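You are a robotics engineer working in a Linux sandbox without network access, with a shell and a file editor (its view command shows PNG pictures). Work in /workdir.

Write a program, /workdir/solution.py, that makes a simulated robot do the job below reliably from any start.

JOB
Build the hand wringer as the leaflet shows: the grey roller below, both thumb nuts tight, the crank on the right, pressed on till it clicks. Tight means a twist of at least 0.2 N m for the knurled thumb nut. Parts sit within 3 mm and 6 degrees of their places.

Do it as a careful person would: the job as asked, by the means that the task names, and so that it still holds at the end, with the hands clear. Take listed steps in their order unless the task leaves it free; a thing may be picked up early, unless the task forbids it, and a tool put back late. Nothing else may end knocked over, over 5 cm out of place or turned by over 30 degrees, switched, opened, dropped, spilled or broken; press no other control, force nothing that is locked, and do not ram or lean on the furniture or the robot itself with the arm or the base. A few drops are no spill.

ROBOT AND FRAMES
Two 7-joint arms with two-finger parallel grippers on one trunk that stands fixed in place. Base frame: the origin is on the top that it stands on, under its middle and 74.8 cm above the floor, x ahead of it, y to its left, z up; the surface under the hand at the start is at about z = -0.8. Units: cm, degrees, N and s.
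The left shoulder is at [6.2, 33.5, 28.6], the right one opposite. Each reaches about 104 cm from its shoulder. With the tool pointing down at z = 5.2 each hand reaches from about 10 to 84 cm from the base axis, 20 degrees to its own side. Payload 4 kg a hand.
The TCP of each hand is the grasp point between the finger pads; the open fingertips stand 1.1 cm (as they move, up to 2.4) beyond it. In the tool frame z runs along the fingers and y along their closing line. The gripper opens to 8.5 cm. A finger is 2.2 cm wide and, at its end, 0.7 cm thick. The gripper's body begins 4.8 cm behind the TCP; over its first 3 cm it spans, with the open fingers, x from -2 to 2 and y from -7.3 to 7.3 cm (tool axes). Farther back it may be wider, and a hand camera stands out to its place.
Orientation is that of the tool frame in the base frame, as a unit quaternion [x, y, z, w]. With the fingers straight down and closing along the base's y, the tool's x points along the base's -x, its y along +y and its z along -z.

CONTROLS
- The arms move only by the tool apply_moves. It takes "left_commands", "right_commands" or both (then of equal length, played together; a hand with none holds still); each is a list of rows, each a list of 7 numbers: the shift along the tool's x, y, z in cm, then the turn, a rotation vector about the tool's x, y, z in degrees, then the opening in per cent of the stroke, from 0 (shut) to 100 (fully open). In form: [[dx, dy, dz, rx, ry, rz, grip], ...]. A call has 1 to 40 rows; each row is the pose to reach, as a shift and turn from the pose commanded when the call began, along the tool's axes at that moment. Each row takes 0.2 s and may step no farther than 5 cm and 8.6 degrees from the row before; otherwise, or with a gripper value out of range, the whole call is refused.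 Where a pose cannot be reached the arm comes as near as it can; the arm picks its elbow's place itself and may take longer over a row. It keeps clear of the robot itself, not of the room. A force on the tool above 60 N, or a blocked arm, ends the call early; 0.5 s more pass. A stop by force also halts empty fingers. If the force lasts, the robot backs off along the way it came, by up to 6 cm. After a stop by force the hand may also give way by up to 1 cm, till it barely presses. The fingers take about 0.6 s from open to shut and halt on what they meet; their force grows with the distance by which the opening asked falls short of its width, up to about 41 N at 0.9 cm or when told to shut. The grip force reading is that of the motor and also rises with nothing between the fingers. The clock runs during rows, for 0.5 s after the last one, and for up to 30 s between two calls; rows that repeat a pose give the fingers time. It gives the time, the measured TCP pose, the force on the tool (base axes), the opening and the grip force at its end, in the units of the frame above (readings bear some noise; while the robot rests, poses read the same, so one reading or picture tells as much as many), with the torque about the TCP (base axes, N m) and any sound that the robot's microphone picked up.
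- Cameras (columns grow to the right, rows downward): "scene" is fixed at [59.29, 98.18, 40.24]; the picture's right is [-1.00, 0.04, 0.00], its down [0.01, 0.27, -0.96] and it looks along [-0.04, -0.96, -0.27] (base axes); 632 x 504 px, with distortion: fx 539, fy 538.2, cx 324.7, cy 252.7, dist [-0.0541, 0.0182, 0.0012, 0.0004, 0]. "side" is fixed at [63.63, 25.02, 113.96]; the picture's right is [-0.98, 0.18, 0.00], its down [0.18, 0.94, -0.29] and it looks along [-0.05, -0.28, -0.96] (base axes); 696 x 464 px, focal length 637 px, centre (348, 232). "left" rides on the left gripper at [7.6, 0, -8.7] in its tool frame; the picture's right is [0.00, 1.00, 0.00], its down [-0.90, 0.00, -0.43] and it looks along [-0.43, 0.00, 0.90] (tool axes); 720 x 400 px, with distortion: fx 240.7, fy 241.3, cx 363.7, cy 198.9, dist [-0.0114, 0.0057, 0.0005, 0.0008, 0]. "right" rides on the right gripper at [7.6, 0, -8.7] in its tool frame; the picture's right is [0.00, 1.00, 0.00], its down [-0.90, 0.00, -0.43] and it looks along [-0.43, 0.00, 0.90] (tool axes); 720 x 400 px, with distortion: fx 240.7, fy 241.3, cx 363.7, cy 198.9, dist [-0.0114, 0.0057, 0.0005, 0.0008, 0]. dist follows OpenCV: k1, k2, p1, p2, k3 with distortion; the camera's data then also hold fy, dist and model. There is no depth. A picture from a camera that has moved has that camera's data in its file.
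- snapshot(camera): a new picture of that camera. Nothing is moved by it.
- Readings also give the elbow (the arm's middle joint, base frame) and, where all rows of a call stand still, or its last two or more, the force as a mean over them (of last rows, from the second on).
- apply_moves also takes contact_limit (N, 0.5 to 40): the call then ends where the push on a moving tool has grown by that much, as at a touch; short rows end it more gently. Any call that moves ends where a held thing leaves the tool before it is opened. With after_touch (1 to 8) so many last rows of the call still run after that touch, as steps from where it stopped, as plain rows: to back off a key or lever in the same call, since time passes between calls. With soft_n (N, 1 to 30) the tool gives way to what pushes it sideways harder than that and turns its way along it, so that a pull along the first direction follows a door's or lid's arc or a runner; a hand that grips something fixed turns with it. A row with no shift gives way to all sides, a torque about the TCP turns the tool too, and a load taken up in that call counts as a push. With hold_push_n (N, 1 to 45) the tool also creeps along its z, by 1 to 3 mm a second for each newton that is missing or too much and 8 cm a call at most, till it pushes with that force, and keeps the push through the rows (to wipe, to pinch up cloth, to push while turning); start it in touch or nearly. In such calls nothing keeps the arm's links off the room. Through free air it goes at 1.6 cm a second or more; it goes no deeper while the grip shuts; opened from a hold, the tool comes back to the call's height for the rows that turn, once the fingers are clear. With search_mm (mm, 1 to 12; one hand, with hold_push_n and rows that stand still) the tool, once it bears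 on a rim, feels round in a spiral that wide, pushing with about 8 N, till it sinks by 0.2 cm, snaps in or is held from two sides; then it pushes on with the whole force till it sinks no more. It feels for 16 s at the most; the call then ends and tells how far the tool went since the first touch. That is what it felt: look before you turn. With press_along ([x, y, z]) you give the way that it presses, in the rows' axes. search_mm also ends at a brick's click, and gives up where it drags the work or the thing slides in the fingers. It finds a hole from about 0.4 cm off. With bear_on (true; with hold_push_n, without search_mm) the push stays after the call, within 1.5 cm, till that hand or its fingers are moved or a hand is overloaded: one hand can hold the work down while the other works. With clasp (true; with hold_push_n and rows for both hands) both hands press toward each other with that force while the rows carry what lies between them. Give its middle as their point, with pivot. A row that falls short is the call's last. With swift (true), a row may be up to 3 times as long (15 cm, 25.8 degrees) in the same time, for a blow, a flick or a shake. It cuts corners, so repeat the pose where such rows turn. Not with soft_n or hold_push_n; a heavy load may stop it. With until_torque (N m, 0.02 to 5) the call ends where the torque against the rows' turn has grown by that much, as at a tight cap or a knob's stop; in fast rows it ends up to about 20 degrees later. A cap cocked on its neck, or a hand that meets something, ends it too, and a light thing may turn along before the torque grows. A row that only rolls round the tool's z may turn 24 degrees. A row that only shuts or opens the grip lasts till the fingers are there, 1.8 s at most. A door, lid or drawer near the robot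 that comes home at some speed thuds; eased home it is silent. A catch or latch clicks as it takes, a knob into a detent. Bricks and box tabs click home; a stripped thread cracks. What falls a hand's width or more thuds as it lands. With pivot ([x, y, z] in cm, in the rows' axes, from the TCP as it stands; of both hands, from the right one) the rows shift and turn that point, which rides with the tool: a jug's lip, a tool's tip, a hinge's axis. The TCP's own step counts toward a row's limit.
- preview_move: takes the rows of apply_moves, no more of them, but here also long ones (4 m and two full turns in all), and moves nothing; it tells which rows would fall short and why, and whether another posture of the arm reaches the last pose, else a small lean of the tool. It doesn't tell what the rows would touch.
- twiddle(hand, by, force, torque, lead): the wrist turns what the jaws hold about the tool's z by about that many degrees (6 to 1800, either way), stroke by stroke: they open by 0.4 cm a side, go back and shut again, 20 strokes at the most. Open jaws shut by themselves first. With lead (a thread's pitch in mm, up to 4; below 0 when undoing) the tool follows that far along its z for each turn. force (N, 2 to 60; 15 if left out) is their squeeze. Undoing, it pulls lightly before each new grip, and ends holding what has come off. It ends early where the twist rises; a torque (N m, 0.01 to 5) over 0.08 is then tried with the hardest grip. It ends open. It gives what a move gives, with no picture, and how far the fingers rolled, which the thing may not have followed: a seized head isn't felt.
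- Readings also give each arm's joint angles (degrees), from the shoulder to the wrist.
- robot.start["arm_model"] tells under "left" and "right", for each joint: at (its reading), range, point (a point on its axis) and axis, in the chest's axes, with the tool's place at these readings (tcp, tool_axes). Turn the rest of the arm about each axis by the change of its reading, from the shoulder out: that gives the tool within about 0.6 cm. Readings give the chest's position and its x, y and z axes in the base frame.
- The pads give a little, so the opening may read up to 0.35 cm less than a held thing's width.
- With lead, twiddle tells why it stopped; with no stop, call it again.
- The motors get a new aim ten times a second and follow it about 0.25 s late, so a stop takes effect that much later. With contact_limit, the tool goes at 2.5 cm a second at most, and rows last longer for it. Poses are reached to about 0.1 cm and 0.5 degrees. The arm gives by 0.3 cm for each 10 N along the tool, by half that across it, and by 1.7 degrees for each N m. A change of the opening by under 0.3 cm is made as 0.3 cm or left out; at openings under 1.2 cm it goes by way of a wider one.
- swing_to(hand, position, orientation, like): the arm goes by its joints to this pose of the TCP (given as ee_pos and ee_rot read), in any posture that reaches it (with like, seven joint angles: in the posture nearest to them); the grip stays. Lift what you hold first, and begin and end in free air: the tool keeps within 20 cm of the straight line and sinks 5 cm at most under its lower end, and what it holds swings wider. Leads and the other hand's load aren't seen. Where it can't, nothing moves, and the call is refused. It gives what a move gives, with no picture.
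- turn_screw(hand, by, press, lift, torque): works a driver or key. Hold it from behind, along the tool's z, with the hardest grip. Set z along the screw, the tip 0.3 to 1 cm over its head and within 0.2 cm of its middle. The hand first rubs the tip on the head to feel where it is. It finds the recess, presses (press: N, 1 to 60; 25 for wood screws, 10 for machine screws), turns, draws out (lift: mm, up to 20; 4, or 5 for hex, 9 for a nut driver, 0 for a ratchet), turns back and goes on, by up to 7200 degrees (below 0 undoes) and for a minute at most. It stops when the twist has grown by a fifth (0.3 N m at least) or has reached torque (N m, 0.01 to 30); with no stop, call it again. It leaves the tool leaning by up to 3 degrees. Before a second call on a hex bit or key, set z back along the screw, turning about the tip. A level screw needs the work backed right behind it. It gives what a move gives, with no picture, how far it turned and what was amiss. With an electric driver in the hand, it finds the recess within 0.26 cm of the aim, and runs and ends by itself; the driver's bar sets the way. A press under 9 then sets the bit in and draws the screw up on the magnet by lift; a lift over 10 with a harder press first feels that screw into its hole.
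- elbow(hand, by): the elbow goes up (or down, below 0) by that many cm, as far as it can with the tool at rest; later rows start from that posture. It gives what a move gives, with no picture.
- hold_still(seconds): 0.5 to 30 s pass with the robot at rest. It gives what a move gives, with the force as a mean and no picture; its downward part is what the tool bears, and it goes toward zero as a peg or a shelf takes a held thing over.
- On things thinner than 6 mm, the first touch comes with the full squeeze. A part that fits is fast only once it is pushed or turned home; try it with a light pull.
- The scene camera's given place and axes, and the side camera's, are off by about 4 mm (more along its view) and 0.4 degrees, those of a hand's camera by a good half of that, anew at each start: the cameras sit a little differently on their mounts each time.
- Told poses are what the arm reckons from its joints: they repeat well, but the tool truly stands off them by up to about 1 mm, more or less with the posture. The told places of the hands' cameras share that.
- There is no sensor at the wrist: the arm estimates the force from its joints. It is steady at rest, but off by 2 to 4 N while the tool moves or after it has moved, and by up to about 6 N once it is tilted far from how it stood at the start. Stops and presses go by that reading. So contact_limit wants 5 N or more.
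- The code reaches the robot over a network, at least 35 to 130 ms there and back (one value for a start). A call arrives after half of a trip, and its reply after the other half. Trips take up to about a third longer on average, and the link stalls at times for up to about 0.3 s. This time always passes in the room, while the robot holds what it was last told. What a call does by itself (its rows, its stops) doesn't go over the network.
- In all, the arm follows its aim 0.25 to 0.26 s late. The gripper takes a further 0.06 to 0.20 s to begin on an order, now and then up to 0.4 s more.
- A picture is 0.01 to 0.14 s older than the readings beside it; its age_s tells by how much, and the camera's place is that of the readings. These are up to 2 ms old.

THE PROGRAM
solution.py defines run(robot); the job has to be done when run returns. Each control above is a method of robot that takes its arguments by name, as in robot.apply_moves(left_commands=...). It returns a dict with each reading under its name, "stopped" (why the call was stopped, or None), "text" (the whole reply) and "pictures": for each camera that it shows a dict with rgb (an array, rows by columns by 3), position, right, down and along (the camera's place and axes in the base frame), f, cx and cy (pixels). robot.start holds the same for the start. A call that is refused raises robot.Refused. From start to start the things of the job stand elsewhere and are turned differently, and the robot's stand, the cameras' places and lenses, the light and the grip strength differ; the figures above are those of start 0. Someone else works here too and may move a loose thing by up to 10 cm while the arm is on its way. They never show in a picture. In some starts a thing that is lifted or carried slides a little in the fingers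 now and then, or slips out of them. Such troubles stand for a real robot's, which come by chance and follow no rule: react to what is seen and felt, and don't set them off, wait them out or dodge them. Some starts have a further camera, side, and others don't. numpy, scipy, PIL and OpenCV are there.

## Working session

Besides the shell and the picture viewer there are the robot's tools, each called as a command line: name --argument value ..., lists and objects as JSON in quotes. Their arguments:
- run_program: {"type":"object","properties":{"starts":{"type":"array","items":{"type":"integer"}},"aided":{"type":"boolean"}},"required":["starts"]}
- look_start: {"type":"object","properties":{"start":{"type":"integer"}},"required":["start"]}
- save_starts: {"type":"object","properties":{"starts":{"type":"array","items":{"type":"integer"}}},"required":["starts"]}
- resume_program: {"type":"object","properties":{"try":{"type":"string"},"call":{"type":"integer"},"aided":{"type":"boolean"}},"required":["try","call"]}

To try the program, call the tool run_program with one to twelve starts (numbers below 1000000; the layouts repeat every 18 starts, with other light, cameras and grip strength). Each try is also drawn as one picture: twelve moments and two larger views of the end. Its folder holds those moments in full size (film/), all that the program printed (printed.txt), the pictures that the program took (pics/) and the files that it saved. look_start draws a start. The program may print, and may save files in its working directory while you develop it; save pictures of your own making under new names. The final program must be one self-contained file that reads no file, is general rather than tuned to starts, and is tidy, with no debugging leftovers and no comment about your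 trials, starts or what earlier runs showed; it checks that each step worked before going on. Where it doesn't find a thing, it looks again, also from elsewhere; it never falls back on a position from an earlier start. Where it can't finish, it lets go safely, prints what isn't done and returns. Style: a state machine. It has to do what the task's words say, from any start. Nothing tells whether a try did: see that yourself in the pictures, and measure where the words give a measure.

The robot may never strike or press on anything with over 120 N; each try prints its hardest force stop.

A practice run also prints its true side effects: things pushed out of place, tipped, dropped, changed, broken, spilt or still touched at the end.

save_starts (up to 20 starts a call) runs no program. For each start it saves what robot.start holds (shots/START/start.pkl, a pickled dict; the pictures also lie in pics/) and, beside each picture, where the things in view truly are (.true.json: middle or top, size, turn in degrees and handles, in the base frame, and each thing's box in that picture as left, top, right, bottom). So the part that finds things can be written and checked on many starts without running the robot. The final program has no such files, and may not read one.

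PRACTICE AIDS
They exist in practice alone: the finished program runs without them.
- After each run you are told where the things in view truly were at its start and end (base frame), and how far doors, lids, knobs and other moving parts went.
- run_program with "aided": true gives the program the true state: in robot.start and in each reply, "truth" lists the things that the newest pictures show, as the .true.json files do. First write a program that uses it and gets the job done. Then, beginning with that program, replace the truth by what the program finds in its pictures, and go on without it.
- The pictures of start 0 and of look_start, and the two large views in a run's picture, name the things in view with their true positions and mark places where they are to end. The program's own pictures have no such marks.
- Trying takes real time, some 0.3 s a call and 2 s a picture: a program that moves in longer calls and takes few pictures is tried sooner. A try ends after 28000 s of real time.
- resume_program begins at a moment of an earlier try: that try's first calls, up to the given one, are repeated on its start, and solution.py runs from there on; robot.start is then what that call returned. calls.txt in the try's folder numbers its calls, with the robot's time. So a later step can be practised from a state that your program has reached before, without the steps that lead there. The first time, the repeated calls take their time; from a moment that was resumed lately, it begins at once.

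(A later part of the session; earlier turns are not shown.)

```bash
cd /workdir && ls -la . src dev && wc -l src/*.py
```

```text
.:
total 48
drwxr-xr-x  9 agent agent 4096 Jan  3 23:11 .
drwxr-xr-x 22 root  root  4096 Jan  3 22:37 ..
drwxr-xr-x  4 agent agent 4096 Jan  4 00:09 dev
drwxr-xr-x  2 agent agent 4096 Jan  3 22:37 pics
drwxr-xr-x 27 agent agent 4096 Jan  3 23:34 runs
drwxr-xr-x 26 agent agent 4096 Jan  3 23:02 shots
-rw-r--r--  1 agent agent 2081 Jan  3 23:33 solution.py
drwxr-xr-x  2 agent agent 4096 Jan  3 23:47 src
drwxr-xr-x  3 agent agent 4096 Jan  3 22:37 start0
-rw-r--r--  1 agent agent 1033 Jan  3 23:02 tab.py
drwxr-xr-x  2 agent agent 4096 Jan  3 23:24 v

dev:
total 172
drwxr-xr-x 4 agent agent  4096 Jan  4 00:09 .
drwxr-xr-x 9 agent agent  4096 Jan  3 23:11 ..
drwxr-xr-x 2 agent agent  4096 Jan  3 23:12 __pycache__
-rw-r--r-- 1 agent agent   141 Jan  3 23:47 both.sh
-rw-r--r-- 1 agent agent  3626 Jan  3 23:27 bundle.py
-rw-r--r-- 1 agent agent   701 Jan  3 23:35 c1.py
-rw-r--r-- 1 agent agent  1432 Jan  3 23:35 c2.py
-rw-r--r-- 1 agent agent   673 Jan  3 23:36 c3.py
-rw-r--r-- 1 agent agent  1998 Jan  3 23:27 cal10.pkl
-rw-r--r-- 1 agent agent  1998 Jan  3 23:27 cal2.pkl
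-rw-r--r-- 1 agent agent   225 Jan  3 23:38 core.py
-rw-r--r-- 1 agent agent  2106 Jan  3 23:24 d1.py
-rw-r--r-- 1 agent agent  2502 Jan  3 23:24 d2.py
-rw-r--r-- 1 agent agent  3083 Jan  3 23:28 d3.py
-rw-r--r-- 1 agent agent  2935 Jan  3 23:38 data.py
-rw-r--r-- 1 agent agent  2489 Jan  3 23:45 dim2.py
-rw-r--r-- 1 agent agent  5227 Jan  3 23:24 dims.py
-rw-r--r-- 1 agent agent  1116 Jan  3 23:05 k0.py
-rw-r--r-- 1 agent agent   980 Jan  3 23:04 mont.py
-rw-r--r-- 1 agent agent   684 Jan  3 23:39 p1.py
-rw-r--r-- 1 agent agent   630 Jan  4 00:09 p10.py
-rw-r--r-- 1 agent agent  1544 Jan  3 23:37 p2.py
-rw-r--r-- 1 agent agent   918 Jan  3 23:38 p3.py
-rw-r--r-- 1 agent agent  1484 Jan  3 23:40 p4.py
-rw-r--r-- 1 agent agent   924 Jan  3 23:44 p5.py
-rw-r--r-- 1 agent agent  1619 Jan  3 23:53 p6.py
-rw-r--r-- 1 agent agent   464 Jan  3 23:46 p7.py
-rw-r--r-- 1 agent agent  1351 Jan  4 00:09 p8.py
-rw-r--r-- 1 agent agent  1884 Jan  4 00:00 p9.py
drwxr-xr-x 2 agent agent  4096 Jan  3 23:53 scenes
-rw-r--r-- 1 agent agent  2081 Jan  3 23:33 survey_test.py
-rw-r--r-- 1 agent agent 35064 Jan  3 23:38 truecal.pkl
-rw-r--r-- 1 agent agent  4701 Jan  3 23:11 xlib.py

src:
total 88
drwxr-xr-x 2 agent agent  4096 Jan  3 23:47 .
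drwxr-xr-x 9 agent agent  4096 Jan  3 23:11 ..
-rw-r--r-- 1 agent agent  2682 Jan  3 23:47 00_head.py
-rw-r--r-- 1 agent agent  9417 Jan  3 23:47 10_kin.py
-rw-r--r-- 1 agent agent  6604 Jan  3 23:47 20_shapes.py
-rw-r--r-- 1 agent agent  4919 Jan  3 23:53 25_parts.py
-rw-r--r-- 1 agent agent  7211 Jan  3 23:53 30_view.py
-rw-r--r-- 1 agent agent 10392 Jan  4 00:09 35_fit.py
-rw-r--r-- 1 agent agent  5895 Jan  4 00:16 38_search.py
-rw-r--r-- 1 agent agent  6765 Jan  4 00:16 40_scene.py
-rw-r--r-- 1 agent agent  8408 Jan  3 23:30 50_arms.py
   91 src/00_head.py
  162 src/10_kin.py
  113 src/20_shapes.py
   72 src/25_parts.py
  143 src/30_view.py
  189 src/35_fit.py
  107 src/38_search.py
  117 src/40_scene.py
  163 src/50_arms.py
 1157 total
```

```bash
cd /workdir && cat src/00_head.py src/10_kin.py src/20_shapes.py
```

```text
"""Builds the hand wringer with two arms.

Lengths are in cm, angles in degrees, forces in N. A pose is a 4 x 4 matrix. The wringer frame's own
axes are: x to the right (seen from FRONT), y to the back, z up from the board.
"""
import copy
import itertools
from collections import Counter, namedtuple

import cv2
import numpy as np
from scipy import ndimage
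from scipy.spatial import ConvexHull
from scipy.spatial.transform import Rotation

HANDS = ("left", "right")


class Setback(Exception):
    """A step did not work; the state machine looks again and tries anew."""


# ---------------------------------------------------------------- geometry

def pose(rotation=None, position=(0, 0, 0)):
    matrix = np.eye(4)
    if rotation is not None:
        matrix[:3, :3] = rotation
    matrix[:3, 3] = position
    return matrix


def shift(x=0.0, y=0.0, z=0.0):
    return pose(None, (x, y, z))


def turn(axis, degrees):
    i, j = {"x": (1, 2), "y": (2, 0), "z": (0, 1)}[axis]
    c, s = np.cos(np.radians(degrees)), np.sin(np.radians(degrees))
    matrix = np.eye(4)
    matrix[i, i], matrix[i, j], matrix[j, i], matrix[j, j] = c, -s, s, c
    return matrix


def nudge(step):
    """The pose made of a shift and a rotation vector in radians."""
    return pose(cv2.Rodrigues(np.array(step[3:], float))[0], step[:3])


def inverse(matrix):
    return np.linalg.inv(matrix)


def carry(matrix, points):
    return np.asarray(points, float) @ matrix[:3, :3].T + matrix[:3, 3]


def unit(vectors):
    vectors = np.asarray(vectors, float)
    return vectors / np.maximum(np.linalg.norm(vectors, axis=-1, keepdims=True), 1e-12)


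def rotation_vector(matrix):
    return Rotation.from_matrix(matrix[..., :3, :3]).as_rotvec()


def apart(a, b):
    """Distance and angle between two poses."""
    cosine = (np.trace(a[:3, :3].T @ b[:3, :3]) - 1) / 2
    return np.linalg.norm(a[:3, 3] - b[:3, 3]), np.degrees(np.arccos(np.clip(cosine, -1, 1)))


def lean(matrix):
    """Angle between a pose's z axis and the vertical."""
    return np.degrees(np.arccos(np.clip(matrix[2, 2], -1, 1)))


def line(start, ends, step=4.5, swivel=8.0):
    """Poses along straight lines from start through each of ends."""
    poses = []
    for end in ends:
        distance, angle = apart(start, end)
        count = int(max(1, np.ceil(distance / step), np.ceil(angle / swivel)))
        spin = rotation_vector(inverse(start) @ end)
        for share in np.arange(1, count + 1) / count:
            between = start @ nudge([0, 0, 0, *(spin * share)])
            between[:3, 3] = start[:3, 3] + share * (end[:3, 3] - start[:3, 3])
            poses.append(between)
        start = end
    return poses


# ---------------------------------------------------------------- arm and gripper models

FULL_OPENING = 8.5


def fingertip(opening):
    """How far the fingertips stand beyond the TCP; they swing on parallel links."""
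    return np.sqrt(5.75 ** 2 - (3.7 - (FULL_OPENING - opening) / 2) ** 2) - 3.3


def hand_spheres(opening):
    """Spheres (x, y, z, radius) in the tool frame that cover fingers, palm, camera and wrist."""
    half, tip = opening / 2, fingertip(opening)
    crank = np.radians(39 - 46 * opening / FULL_OPENING)
    knuckle = np.array([3.06 + 3.17 * np.cos(crank), -8.4 + 3.17 * np.sin(crank)])
    heel = np.array([half + 2.4, tip - 5.2])
    quarter = [(x, half + radius, tip - back, radius) for x in (0.25, 0.75)
               for back, radius in ((0.33, 0.36), (0.9, 0.38), (1.5, 0.42), (2.2, 0.48), (3.0, 0.55))]
    quarter += [(0.8, half + 1.0, tip - 4.5, 1.0), (1.1, half / 2 + 1.0, tip - 6.8, 0.9), (1.8, 2.0, -8.6, 2.2)]
    quarter += [(0.6, *(heel + share * (knuckle - heel)), 0.95) for share in (0, 0.33, 0.67, 1)]
    spheres = [(sx * x, sy * y, z, r) for x, y, z, r in quarter for sx in (-1, 1) for sy in (-1, 1)]
    spheres += [(x, y, z, 1.9) for x, z in ((7.2, -10.4), (9.1, -9.5)) for y in (-1.0, 1.0)]
    spheres += [(0, 0, z, 4.7) for z in (-13, -17, -22, -27)]
    spheres += [(5.6, y, -15.8, 2.8) for y in (-3, 0, 3)] + [(4.5, 0, -19, 3.0), (0, 0, -31, 6.0)]
    return np.array(spheres)


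class Kinematics:
    """One seven-joint arm: shoulder, elbow and wrist, with the joints' axes along z and y by turns."""

    def __init__(self, model, chest):
        self.limits = np.array(model["range"], float)
        self.points, self.axes = np.zeros((7, 3)), np.zeros((7, 3))
        moved = chest
        for i, (point, axis, at) in enumerate(zip(model["point"], model["axis"], model["at"])):
            self.points[i], self.axes[i] = carry(moved, point), moved[:3, :3] @ unit(axis)
            back = nudge([0, 0, 0, *(unit(axis) * np.radians(-at))])
            moved = moved @ shift(*point) @ back @ inverse(shift(*point))
        self.home = moved @ pose(Rotation.from_matrix(np.array(model["tool_axes"]).T).as_matrix(), model["tcp"])
        self.skews = np.cross(np.eye(3), self.axes[:, None, :])
        self.signs = np.sign(self.axes.sum(axis=1))
        self.shoulder = np.array([*self.points[0, :2], self.points[1, 2]])
        self.upper, self.fore, self.hand = np.diff([*self.points[[1, 3, 5], 2], self.home[2, 3]])

    def forward(self, joints):
        """Tool poses, and the joints' points and axes, for rows of joint angles."""
        angles = np.radians(np.atleast_2d(joints))[:, :, None, None]
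        links = np.zeros((len(angles), 7, 4, 4))
        links[..., :3, :3] = np.eye(3) + np.sin(angles) * self.skews + (1 - np.cos(angles)) * (self.skews @ self.skews)
        links[..., :3, 3] = self.points - (links[..., :3, :3] @ self.points[..., None])[..., 0]
        links[..., 3, 3] = 1
        for i in range(1, 7):
            links[:, i] = links[:, i - 1] @ links[:, i]
        points = (links[..., :3, :3] @ self.points[..., None])[..., 0] + links[..., :3, 3]
        return links[:, 6] @ self.home, points, (links[..., :3, :3] @ self.axes[..., None])[..., 0]

    def slack(self, joints):
        """Degrees left to the nearest joint end; a nearly straight elbow counts as an end."""
        room = np.minimum(joints - self.limits[:, 0], self.limits[:, 1] - joints).min(axis=-1)
        return np.minimum(room, (joints[..., 3] - 12) / 1.5)

    def postures(self, tools, swivels=(0, -25, 25, -50, 50)):
        """Near-exact joint angles (tool, posture, joint) and each posture's awkwardness."""
        tools = np.reshape(tools, (-1, 4, 4))
        reach = tools[:, :3, 3] - self.hand * tools[:, :3, 2] - self.shoulder
        length = np.minimum(np.linalg.norm(reach, axis=1), self.upper + self.fore - 1e-3)[:, None, None]
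        along = unit(reach)[:, None]
        side = unit(np.cross([0, 0, 1], along))
        swivel = np.radians(swivels)[None, :, None]
        out = np.cos(swivel) * np.cross(along, side) + np.sin(swivel) * side
        cosine = np.clip((length ** 2 + self.upper ** 2 - self.fore ** 2) / (2 * length * self.upper), -1, 1)
        upper = cosine * along + np.sqrt(1 - cosine ** 2) * out
        fore = unit(length * along - self.upper * upper)
        hinge = np.cross(out, along)
        bend = np.arccos(np.clip((upper * fore).sum(-1, keepdims=True), -1, 1))
        upper_axes, fore_axes = (np.stack([np.cross(hinge, z), hinge, z], axis=-1) for z in (upper, fore))
        wrist_axes = np.swapaxes(fore_axes, -1, -2) @ (tools[:, :3, :3] @ self.home[:3, :3].T)[:, None]
        found, awkward = [], []
        for shoulder_way, wrist_way in itertools.product((1, -1), repeat=2):
            found.append(np.concatenate([self._zyz(upper_axes, shoulder_way), bend,
                                         self._zyz(wrist_axes, wrist_way)], axis=-1))
            rolled = np.degrees(np.abs(found[-1][..., [2, 4]]))
            awkward.append(np.abs(swivels) / 25 + np.maximum(rolled - 90, 0).sum(-1) / 20)
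        return np.degrees(np.concatenate(found, axis=1)) * self.signs, np.concatenate(awkward, axis=1)

    @staticmethod
    def _zyz(axes, way):
        return np.stack([np.arctan2(way * axes[..., 1, 2], way * axes[..., 0, 2]),
                         way * np.arccos(np.clip(axes[..., 2, 2], -1, 1)),
                         np.arctan2(way * axes[..., 2, 1], -way * axes[..., 2, 0])], axis=-1)

    def strain(self, tools):
        """A cost for each tool pose: near 0 where it is easily reached, infinite where it is not."""
        joints, awkward = self.postures(tools)
        slack = self.slack(joints)
        return np.where(slack > 3, awkward + np.maximum(15 - slack, 0) / 4, np.inf).min(axis=1)

    def follow(self, joints, tools):
        """The postures that the arm takes along a row of tool poses, or None where it would fall short."""
        joints, taken = np.array(joints, float), []
        for tool in tools:
            for _ in range(10):
                (now,), (points,), (axes,) = self.forward(joints)
                twist = tool[:3, :3] @ now[:3, :3].T
                error = np.r_[(tool[:3, 3] - now[:3, 3]) / 100, (twist - twist.T)[[2, 0, 1], [1, 2, 0]] / 2]
                if np.abs(error).max() < 1e-3:
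                    break
                jacobian = np.vstack([np.cross(axes, now[:3, 3] - points).T / 100, axes.T])
                step = np.degrees(jacobian.T @ np.linalg.solve(jacobian @ jacobian.T + 1e-5 * np.eye(6), error))
                joints = joints + step * min(1.0, 8 / np.abs(step).max())
            else:
                return None
            taken.append(joints)
        taken = np.array(taken)
        return taken if (self.slack(taken) > min(0.5, self.slack(taken[0]) - 0.1)).all() else None

    def spheres(self, joints, on_tool):
        """Centres (posture, sphere, xyz) and radii of spheres over the links and what rides on the tool."""
        tools, points, _ = self.forward(joints)
        links = [points[:, a] + share * (points[:, b] - points[:, a])
                 for a, b in ((1, 3), (3, 5)) for share in (0.2, 0.4, 0.6, 0.8, 1.0)]
        centres = on_tool[:, :3] @ np.swapaxes(tools[:, :3, :3], 1, 2) + tools[:, None, :3, 3]
        return np.concatenate([centres, np.stack(links, axis=1)], axis=1), np.r_[on_tool[:, 3], [5.5] * len(links)]


class Obstacles:
    """Things, boxes (a pose and half sizes) and spheres that a moving arm has to keep clear of."""

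    def __init__(self, things=(), boxes=(), spheres=()):
        self.boxes = [(inverse(t.pose @ shift(*t.shape.middle)), t.shape.high - t.shape.middle, 0.0, t.shape)
                      for t in things]
        self.boxes += [(inverse(place), np.asarray(half, float), 0.0, None) for place, half in boxes]
        self.boxes += [(shift(-x, -y, -z), np.zeros(3), radius, None) for x, y, z, radius in spheres]

    def clearance(self, centres, radii, enough=3.0):
        """The least gap, up to enough, for each set of spheres."""
        least = np.full(len(centres), float(enough))
        middles = centres.mean(axis=1)
        spread = (np.linalg.norm(centres - middles[:, None], axis=-1) + radii).max(axis=1)
        for into, half, rounding, shape in self.boxes:
            near = np.flatnonzero(self._gap(carry(into, middles), half) - rounding - spread < least)
            if len(near):
                local, sizes = carry(into, centres[near].reshape(-1, 3)), np.tile(radii, len(near)) + rounding
                gaps = self._gap(local, half) - sizes
                close = gaps < enough
                if shape is not None and close.any():
                    gaps[close] = shape.distances(local[close]) - sizes[close]
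                least[near] = np.minimum(least[near], gaps.reshape(len(near), -1).min(axis=1))
        return least

    def tool_clearance(self, tools, spheres, enough=3.0):
        tools = np.reshape(tools, (-1, 4, 4))
        centres = spheres[:, :3] @ np.swapaxes(tools[:, :3, :3], 1, 2) + tools[:, None, :3, 3]
        return self.clearance(centres, spheres[:, 3], enough)

    @staticmethod
    def _gap(points, half):
        x, y, z = (np.abs(points) - half).T
        outside = np.sqrt(np.maximum(x, 0) ** 2 + np.maximum(y, 0) ** 2 + np.maximum(z, 0) ** 2)
        return outside + np.minimum(np.maximum(np.maximum(x, y), z), 0)


# ---------------------------------------------------------------- shapes

def box(xs, ys, zs):
    """Corners of a box; a single number stands for a span from minus to plus that."""
    return np.array(list(itertools.product(*[(-s, s) if np.isscalar(s) else s for s in (xs, ys, zs)])), float)


def lathe(axis, profile, at=(0, 0, 0), sides=24):
    """Corners of a turned solid; the profile lists (place along the axis, radius)."""
    angles = np.arange(sides) * 2 * np.pi / sides
    rings = [np.c_[r * np.cos(angles), r * np.sin(angles), np.full(sides, along)] for along, r in profile]
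    return np.roll(np.vstack(rings), {"z": 0, "x": 1}[axis], axis=1) + at


def mirrored(corners, axes):
    flips = itertools.product(*[(1, -1) if axis in axes else (1,) for axis in "xyz"])
    return [np.vstack(corners) * flip for flip in flips]


class Shape:
    """A rigid thing as a union of convex solids, with sample points along its edges and over its faces."""

    def __init__(self, painted, holes=(), spacing=0.25):
        self.paints = [paint for paint, solids in painted.items() for _ in solids]
        self.solids = [solid for solids in painted.values() for solid in solids]
        self.corners = np.vstack(self.solids)
        self.low, self.high = self.corners.min(axis=0), self.corners.max(axis=0)
        self.middle, self.radius = (self.low + self.high) / 2, np.linalg.norm(self.high - self.low) / 2
        hulls = [ConvexHull(solid) for solid in self.solids]
        planes = [np.unique(hull.equations.round(5), axis=0) for hull in hulls]
        self.planes = np.vstack(planes).astype(np.float32)
        self.first_plane = np.cumsum([0] + [len(p) for p in planes[:-1]])
        main = [i for i, paint in enumerate(self.paints) if paint == self.paints[0]]
        area, random = sum(hulls[i].area for i in main), np.random.default_rng(0)
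        self.inner = np.vstack([random.dirichlet(np.full(len(self.solids[i]), 2.5 / len(self.solids[i])),
                                                 round(60 * hulls[i].area / area)) @ self.solids[i] for i in main])
        samples = np.array([(*sample, [index, length, 0]) for index, hull in enumerate(hulls)
                            for *sample, length in self._edges(hull, spacing)])
        points, _, normal_a, normal_b, _ = np.swapaxes(samples, 0, 1)
        buried = [self.contains(points + 0.02 * a - 0.01 * unit(b - (a * b).sum(1)[:, None] * a))
                  for a, b in ((normal_a, normal_b), (normal_b, normal_a))]
        samples = list(samples[~(buried[0] | buried[1])])
        for ring, normal in holes:
            more = [-1, np.linalg.norm(ring[1] - ring[0]), 0]
            samples += [(p, unit(np.cross(normal, p - ring.mean(axis=0))), normal, normal, more) for p in ring]
        self.points, self.tangents, self.normal_a, self.normal_b, more = np.swapaxes(np.array(samples), 0, 1)
        self.owner, self.lengths = more[:, 0].astype(int), more[:, 1]
        self.sharp = ((self.normal_a * self.normal_b).sum(1) < 0.5) | (self.owner < 0)
        scattered, gaps = [], np.full(len(self.points), np.inf)
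        while gaps.max() > 0.3 + 0.1 * self.radius:
            scattered.append(self.points[gaps.argmax()])
            gaps = np.minimum(gaps, np.linalg.norm(self.points - scattered[-1], axis=1))
        self.scattered = np.array(scattered)

    def spheres(self, place):
        """Small spheres (x, y, z, radius) scattered over the shape's edges."""
        return np.c_[carry(place, self.scattered), np.full(len(self.scattered), 0.2)]

    @staticmethod
    def _edges(hull, spacing):
        for face, neighbours in enumerate(hull.neighbors):
            for corner, other in enumerate(neighbours):
                normal_a, normal_b = hull.equations[[face, other], :3]
                if other > face and normal_a @ normal_b < 0.9999:
                    a, b = hull.points[np.delete(hull.simplices[face], corner)]
                    count = max(1, round(np.linalg.norm(b - a) / spacing))
                    for share in (np.arange(count) + 0.5) / count:
                        yield a + share * (b - a), unit(b - a), normal_a, normal_b, np.linalg.norm(b - a) / count

    def depths(self, points):
        """How far each point lies outside each solid's planes."""
        return np.maximum.reduceat(points @ self.planes[:, :3].T + self.planes[:, 3], self.first_plane, axis=1)

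    def distances(self, points):
        """A close lower bound on each point's distance from the shape."""
        boxed = [np.linalg.norm(points - np.clip(points, s.min(axis=0), s.max(axis=0)), axis=1) for s in self.solids]
        depths = self.depths(points)
        return np.where(depths > 0, np.maximum(depths, np.transpose(boxed)), depths).min(axis=1)

    def contains(self, points):
        return self.depths(points).min(axis=1) < 0

    def entry(self, eye, points):
        """Where rays from the eye through the points enter the shape (1 is at the point), and in which solid."""
        rays = (points - eye).astype(np.float32)
        first, solid = np.full(len(rays), np.inf), np.zeros(len(rays), int)
        aside = (self.middle - eye) @ (self.middle - eye) - (unit(rays) @ (self.middle - eye)) ** 2
        near = np.flatnonzero(aside < self.radius ** 2)
        if len(near):
            rate = self.planes[:, :3] @ rays[near].T
            rate[rate == 0] = 1e-9
            meet = -(self.planes @ np.float32([*eye, 1]))[:, None] / rate
            enter, leave = np.where(rate < 0, meet, 0), np.where(rate > 0, meet, np.inf)
            spans = list(zip(self.first_plane, [*self.first_plane[1:], None]))
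            enter = np.array([enter[a:b].max(axis=0) for a, b in spans])
            enter[enter >= np.array([leave[a:b].min(axis=0) for a, b in spans])] = np.inf
            first[near], solid[near] = enter.min(axis=0), enter.argmin(axis=0)
        return first, solid

    def hides(self, eye, points):
        return self.entry(eye, points)[0] < 1 - 0.03 / np.linalg.norm(points - eye, axis=1)

    def edges_seen(self, eye, most):
        """Indices of edge samples that show from the eye, which lie on a solid's outline, and the thinning."""
        rays = eye - self.points
        front_a, front_b = (rays * self.normal_a).sum(1) > 0, (rays * self.normal_b).sum(1) > 0
        seen = np.flatnonzero((front_a != front_b) | (front_a & self.sharp))
        thinning = len(seen) // most + 1
        seen = seen[::thinning]
        seen = seen[~self.hides(eye, self.points[seen] + 0.01 * (self.normal_a[seen] + self.normal_b[seen]))]
        return seen, (front_a != front_b)[seen], thinning
```

```bash
cd /workdir && cat src/25_parts.py src/30_view.py
```

```text
# ---------------------------------------------------------------- the wringer

POST_X, STUD_Y, POST_TOP, STUD_TOP = 9.5, 1.95, 13.9, 15.6
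BOARD_HALF, BOARD_THICKNESS = np.array([36.95, 15.95]), 0.9
FRAME_ON_BOARD = shift(0, 4, 0)
UP = np.array([0, 0, 1.0])


def roller_shape(paint, right_end):
    return Shape({paint: [lathe("x", [(-7.8, 1.8), (-7.6, 2), (7.6, 2), (7.8, 1.8)], sides=32)],
                  "steel": [lathe("x", [(-8.2, 0.9), (8.2, 0.9)], sides=16),
                            lathe("x", [(-10.72, 0.6), (right_end, 0.6)], sides=16)]}, spacing=0.4)


SHAPES = {
    "board": Shape({"board": [box(*BOARD_HALF, (-BOARD_THICKNESS, 0))]}, spacing=1.5),
    "leaflet": Shape({"white": [np.vstack([box(21.1, (-9.5, -9.3), (0,)), box(21.1, (5.5, 5.7), (26.4,))])]},
                     spacing=1.2),
    "frame": Shape({"green": [box(11, 6, (0.15, 0.93))]
                    + mirrored([box((8.8, 10.2), (1.26, 2.65), (0.9, POST_TOP))], "xy")
                    + mirrored([box((8.8, 10.2), 1.3, (0.9, 2.2))], "x")
                    + mirrored([box((9.14, 9.86), (2.6, 5.5), (0.9,)), box((9.14, 9.86), (2.6,), (9.4,))], "xy"),
                    "steel": [lathe("z", [(POST_TOP - 0.02, 0.28), (STUD_TOP, 0.28)], (s * POST_X, -s * STUD_Y, 0), 12)
                              for s in (-1, 1)]}, spacing=0.35),
    "liner": Shape({"white": mirrored([box((0.75, 1.15), (0.63, 1.7), (0.35, 7.85)), box((0.86, 1.15), (0.63, 1.7), (0,)),
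                                       box((0.75, 1.05), (0.7, 1.7), (8.2,))], "xy")
                    + mirrored([box(0.8, (0.63, 1.2), (0.35, 7.85)), box(0.8, (0.7, 1.2), (8.2,)),
                                box(0.9, (0.63, 1.08), (0,))], "y")
                    + [box(1.15, 0.65, (0, 1.2))]}, spacing=0.3),
    "block": Shape({"gold": [box(0.69, 0.58, (0, 1.9)), box(0.77, 1.2, (1.87, 3.08)),
                             lathe("z", [(3.0, 0.475), (4.85, 0.475), (5, 0.41)], sides=16)]
                    + mirrored([box((0.75, 1.15), 1.7, (2.12, 2.83)), box((0.86, 1.15), 1.7, (1.87,)),
                                box((0.75, 1.05), 1.7, (3.08,))], "x")}, spacing=0.18),
    "spring": Shape({"coil": [lathe("z", [(0.03, 0.88), (2.17, 0.88)], sides=32)]}, spacing=0.15,
                    holes=[(lathe("z", [(z, 0.58)]), way * UP) for z, way in ((0.03, -1), (2.17, 1))]),
    "nut": Shape({"gold": [lathe("z", [(0.6, 1.24), (1.68, 1.24)], sides=36), lathe("z", [(0, 0.71), (0.62, 0.71)])]},
                 holes=[(lathe("z", [(1.68, 0.29)], sides=16), UP), (lathe("z", [(0, 0.38)], sides=16), -UP)],
                 spacing=0.16),
    "bar": Shape({"green": [box(8.42, 1.0, (0, 0.78)), box(5.2, 0.79, (0.76, 2.32))]
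                  + mirrored([box((8.4, 10.6), 2.8, (0, 0.78))], "x")}, spacing=0.3,
                 holes=[(lathe("z", [(z, 0.35)], (s * POST_X, -s * STUD_Y, 0)), way * UP)
                        for s in (-1, 1) for z, way in ((0, -1), (0.78, 1))]),
    "grey roller": roller_shape("slate", 10.72),
    "yellow roller": roller_shape("gold", 12.75),
    "crank": Shape({"red": [lathe("x", [(0, 1.17), (2.18, 1.17)], sides=32),
                            np.vstack([box((0, 0.77), 0.75, (-0.5,)),
                                       lathe("x", [(0, 0.78), (0.77, 0.78)], (0, 0, -5.55), 12)])],
                    "wood": [lathe("x", [(0.75, 0.58), (4.2, 0.93), (5.7, 0.8)], (0, 0, -5.55), 16)]},
                   holes=[(lathe("x", [(0, 0.76)]), np.array([-1.0, 0, 0]))], spacing=0.2),
    "floor": Shape({"white": [box(90, (-90, -20), (-1.2, -1))]}, spacing=30),
    "column": Shape({"white": [lathe("z", [(0, 5.0), (33, 5.0)], sides=12), box(5.6, 5.6, (-1, 0.3))]}, spacing=5),
    "mast": Shape({"white": [lathe("z", [(-1, 5.6), (8, 5.6)], sides=12), box((-9, 7.5), 4, (8, 12)),
                             box((-5, 2), 2, (12, 90))]}, spacing=5),
    "pad strip": Shape({"board": [box((1.09, 1.1), 0.26, (-3.78, -0.38))]}, spacing=0.1),
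    "holder": Shape({"wood": mirrored([box(1.4, (0.78, 1.58), (0, 2.1))], "y")}),
}


# Where each part belongs in the frame's axes, in the leaflet's order, and the height at which it starts to go in.
Seat = namedtuple("Seat", "name kind position entry")
SIDES = (("left", -1), ("right", 1))
SEATS = (
    *(Seat(f"{name} liner", "liner", (side * POST_X, 0, 2.2), POST_TOP) for name, side in SIDES),
    Seat("grey roller", "grey roller", (0, 0, 4.0), POST_TOP + 0.6),
    Seat("yellow roller", "yellow roller", (0, 0, 8.0), POST_TOP + 0.6),
    *(Seat(f"{name} pressure block", "block", (side * POST_X, 0, 8.6), POST_TOP - 1.0) for name, side in SIDES),
    *(Seat(f"{name} spring", "spring", (side * POST_X, 0, 11.68), 13.6) for name, side in SIDES),
    Seat("top bar", "bar", (0, 0, POST_TOP), STUD_TOP),
    *(Seat(f"{name} thumb nut", "nut", (side * POST_X, -side * STUD_Y, 14.7), STUD_TOP) for name, side in SIDES),
    Seat("crank", "crank", (10.85, 0, 8.0), 12.8),
)

# ---------------------------------------------------------------- pictures

def sample(image, pixels):
    """Interpolated values of an image at an array of (column, row) places."""
    flat = np.float32(pixels).reshape(-1, 2)
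    padded = np.pad(flat, ((0, 256 - len(flat) % 256), (0, 0))).reshape(-1, 256, 2)
    values = cv2.remap(image, padded, None, cv2.INTER_LINEAR, borderMode=cv2.BORDER_REPLICATE)
    return values.reshape(-1, *image.shape[2:])[:len(flat)].reshape(*np.shape(pixels)[:-1], *image.shape[2:])


class Lens:
    """Projection of one picture; its pose is the camera's told place times the mount's correction."""

    def __init__(self, picture, correction):
        axes = Rotation.from_matrix(np.array([picture[k] for k in ("right", "down", "along")]).T).as_matrix()
        self.told = pose(axes, picture["position"])
        self.pose = self.told @ correction
        self.focal = np.array([picture["f"], picture.get("fy", picture["f"])])
        self.centre = np.array([picture["cx"], picture["cy"]]) - 0.5
        self.distortion = picture.get("dist", np.zeros(5))
        self.size = np.array(picture["rgb"].shape[1::-1])

    def project(self, points):
        local = carry(inverse(self.pose), points)
        depth = np.maximum(local[..., 2], 1e-3)
        x, y = np.clip(local[..., 0] / depth, -2.5, 2.5), np.clip(local[..., 1] / depth, -2.5, 2.5)
        k1, k2, p1, p2, k3 = self.distortion
        r2 = x * x + y * y
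        swell = 1 + r2 * (k1 + r2 * (k2 + r2 * k3))
        return np.stack([x * swell + 2 * p1 * x * y + p2 * (r2 + 2 * x * x),
                         y * swell + 2 * p2 * x * y + p1 * (r2 + 2 * y * y)], axis=-1) * self.focal + self.centre

    def slopes(self, points):
        """How each point's pixel moves as the point moves along the base's axes: (point, column or row, axis)."""
        pixels = self.project(points[:, None] + 0.01 * np.eye(4, 3))
        return np.swapaxes(pixels[:, :3] - pixels[:, 3:], 1, 2) / 0.01

    def within(self, pixels, margin=3):
        return ((pixels > margin) & (pixels < self.size - 1 - margin)).all(axis=-1)


def ramp(values, low, high):
    return np.clip((values - low) / (high - low), 0, 1)


def finger_solids(opening):
    """Convex solids in the tool frame that cover what a hand's camera sees of its own gripper."""
    half, tip = opening / 2, fingertip(opening)
    solids = ([box(1.1, (half, half + 0.7), (tip - 3.8, tip - 0.3)), box(0.8, (half, half + 0.7), (tip,))],
              [box(0.85, (half + 0.5, half + 1.35), (tip - 4.5, tip - 0.6))],
              [box(1.35, (half, half + 1.7), (tip - 6, tip - 3.8)), box(1.35, (half + 3.3,), (tip - 6, tip - 4.5))],
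              [box(1.95, (half - 0.1, half + 1.4), (tip - 5.2,)), box(1.95, (0.5, 2.2), (-8,))],
              [box(1.3, (half + 1.5, half + 3.3), (tip - 5,)), box(1.3, (4.5, 7.4), (-8,))])
    return [s for solid in solids for s in mirrored(solid, "y")] + [box(3.5, 3.0, (-8, -6.9))]


class View(Lens):
    """A picture with its colour classes, its edges, and the pixels that the robot itself does not cover."""

    BINS = 8

    def __init__(self, camera, picture, correction, gains):
        super().__init__(picture, correction)
        self.camera = camera
        self.raw = picture["rgb"]
        self.clear = np.ones(self.raw.shape[:2], np.uint8)
        self.tool = self.opening = None
        self.balance(gains)

    def balance(self, gains):
        self.image = cv2.GaussianBlur(np.float32(self.raw) * np.float32(gains), (0, 0), 0.7)
        self._paints, self._edges = {}, {}

    def mask_gripper(self, tool, opening):
        self.tool, self.opening = tool, opening
        for solid in finger_solids(opening):
            outline = cv2.convexHull(np.int32(self.project(carry(tool, solid)).round()))
            cv2.fillConvexPoly(self.clear, outline, 0)
            cv2.polylines(self.clear, [outline], True, 0, 4)

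    def mask_spheres(self, centres, radii):
        depths = carry(inverse(self.pose), centres)[:, 2]
        for pixel, depth, radius in zip(self.project(centres), depths, radii):
            if depth > radius:
                cv2.circle(self.clear, np.int32(pixel).tolist(), int(self.focal[0] * radius / depth) + 2, 0, -1)

    def unmasked(self):
        whole = copy.copy(self)
        whole.clear = np.ones_like(self.clear)
        return whole

    def shows(self, pixels):
        return self.within(pixels) & (self.look_up(self.clear, pixels) > 0)

    def look_up(self, chart, pixels, *more):
        columns, rows = (np.clip((pixels[..., i] + 0.5).astype(np.int32), 0, self.size[i] - 1) for i in (0, 1))
        return chart[(rows, columns, *more)]

    def paint(self, name):
        """For each pixel, how much it looks like that material, from 0 to 1."""
        if name not in self._paints:
            self._paints[name] = np.float32(self._classify(name))
        return self._paints[name]

    def _classify(self, name):
        """Colours are judged against the board, which the gains make mid grey."""
        smooth = cv2.GaussianBlur(self.image, (0, 0), 0.8) + 3
        bright = smooth[..., 1] / 128
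        red, blue = np.log(smooth[..., 0] / smooth[..., 1]), np.log(smooth[..., 2] / smooth[..., 1])
        plain = ramp(np.abs(red + blue), 0.22, 0.12)
        if name == "green":
            return ramp(red, -0.1, -0.24)
        if name == "red":
            return ramp(red + 0.4 * blue, 0.3, 0.5)
        if name == "gold":
            return ramp(-blue - red, 0.12, 0.3) * ramp(red, -0.1, 0) * ramp(blue, -0.2, -0.35)
        if name == "wood":
            return ramp(red - blue, 0.2, 0.3) * plain
        if name == "board":
            return ramp(np.hypot(red, blue), 0.12, 0.04) * ramp(bright, 0.3, 0.5)
        if name == "slate":
            return ramp(blue, 0.015, 0.06) * ramp(bright, 1.0, 0.8) * ramp(np.abs(red), 0.15, 0.08)
        if name == "white":
            pale = np.maximum(ramp(red - blue, 0.015, 0.06) * ramp(bright, 0.3, 0.5), ramp(bright, 1.3, 1.5))
            return pale * ramp(red - blue, 0.27, 0.18) * plain
        spread = cv2.GaussianBlur(np.abs(self.image[..., 1] - cv2.GaussianBlur(self.image[..., 1], (0, 0), 2.5)), (0, 0), 2)
        return ramp(spread, 2.5, 8) * ramp(red - blue, 0.15, 0.05) * ramp(red, -0.15, -0.05)

    def edges(self, slack):
        """Edge strength from 0 to 1 for each of BINS directions, spread over slack pixels."""
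        if slack not in self._edges:
            dx, dy = (cv2.Sobel(self.image, -1, *order, scale=1 / 8) for order in ((1, 0), (0, 1)))
            xx, xy, yy = (cv2.GaussianBlur(cv2.transform(a * b, np.ones((1, 3))), (0, 0), 0.7)
                          for a, b in ((dx, dx), (dx, dy), (dy, dy)))
            layers = []
            for angle in np.arange(self.BINS) * 2 * np.pi / self.BINS:
                along = np.sqrt(np.maximum(float(np.cos(angle)) * (xx - yy) + float(2 * np.sin(angle)) * xy, 0))
                strength = along / (along + 5) * along ** 2 / (xx + yy + 3)
                layers.append(cv2.GaussianBlur(strength, (0, 0), slack) if slack else strength)
            self._edges[slack] = np.stack(layers, axis=-1).astype(np.float16)
        return self._edges[slack]
```

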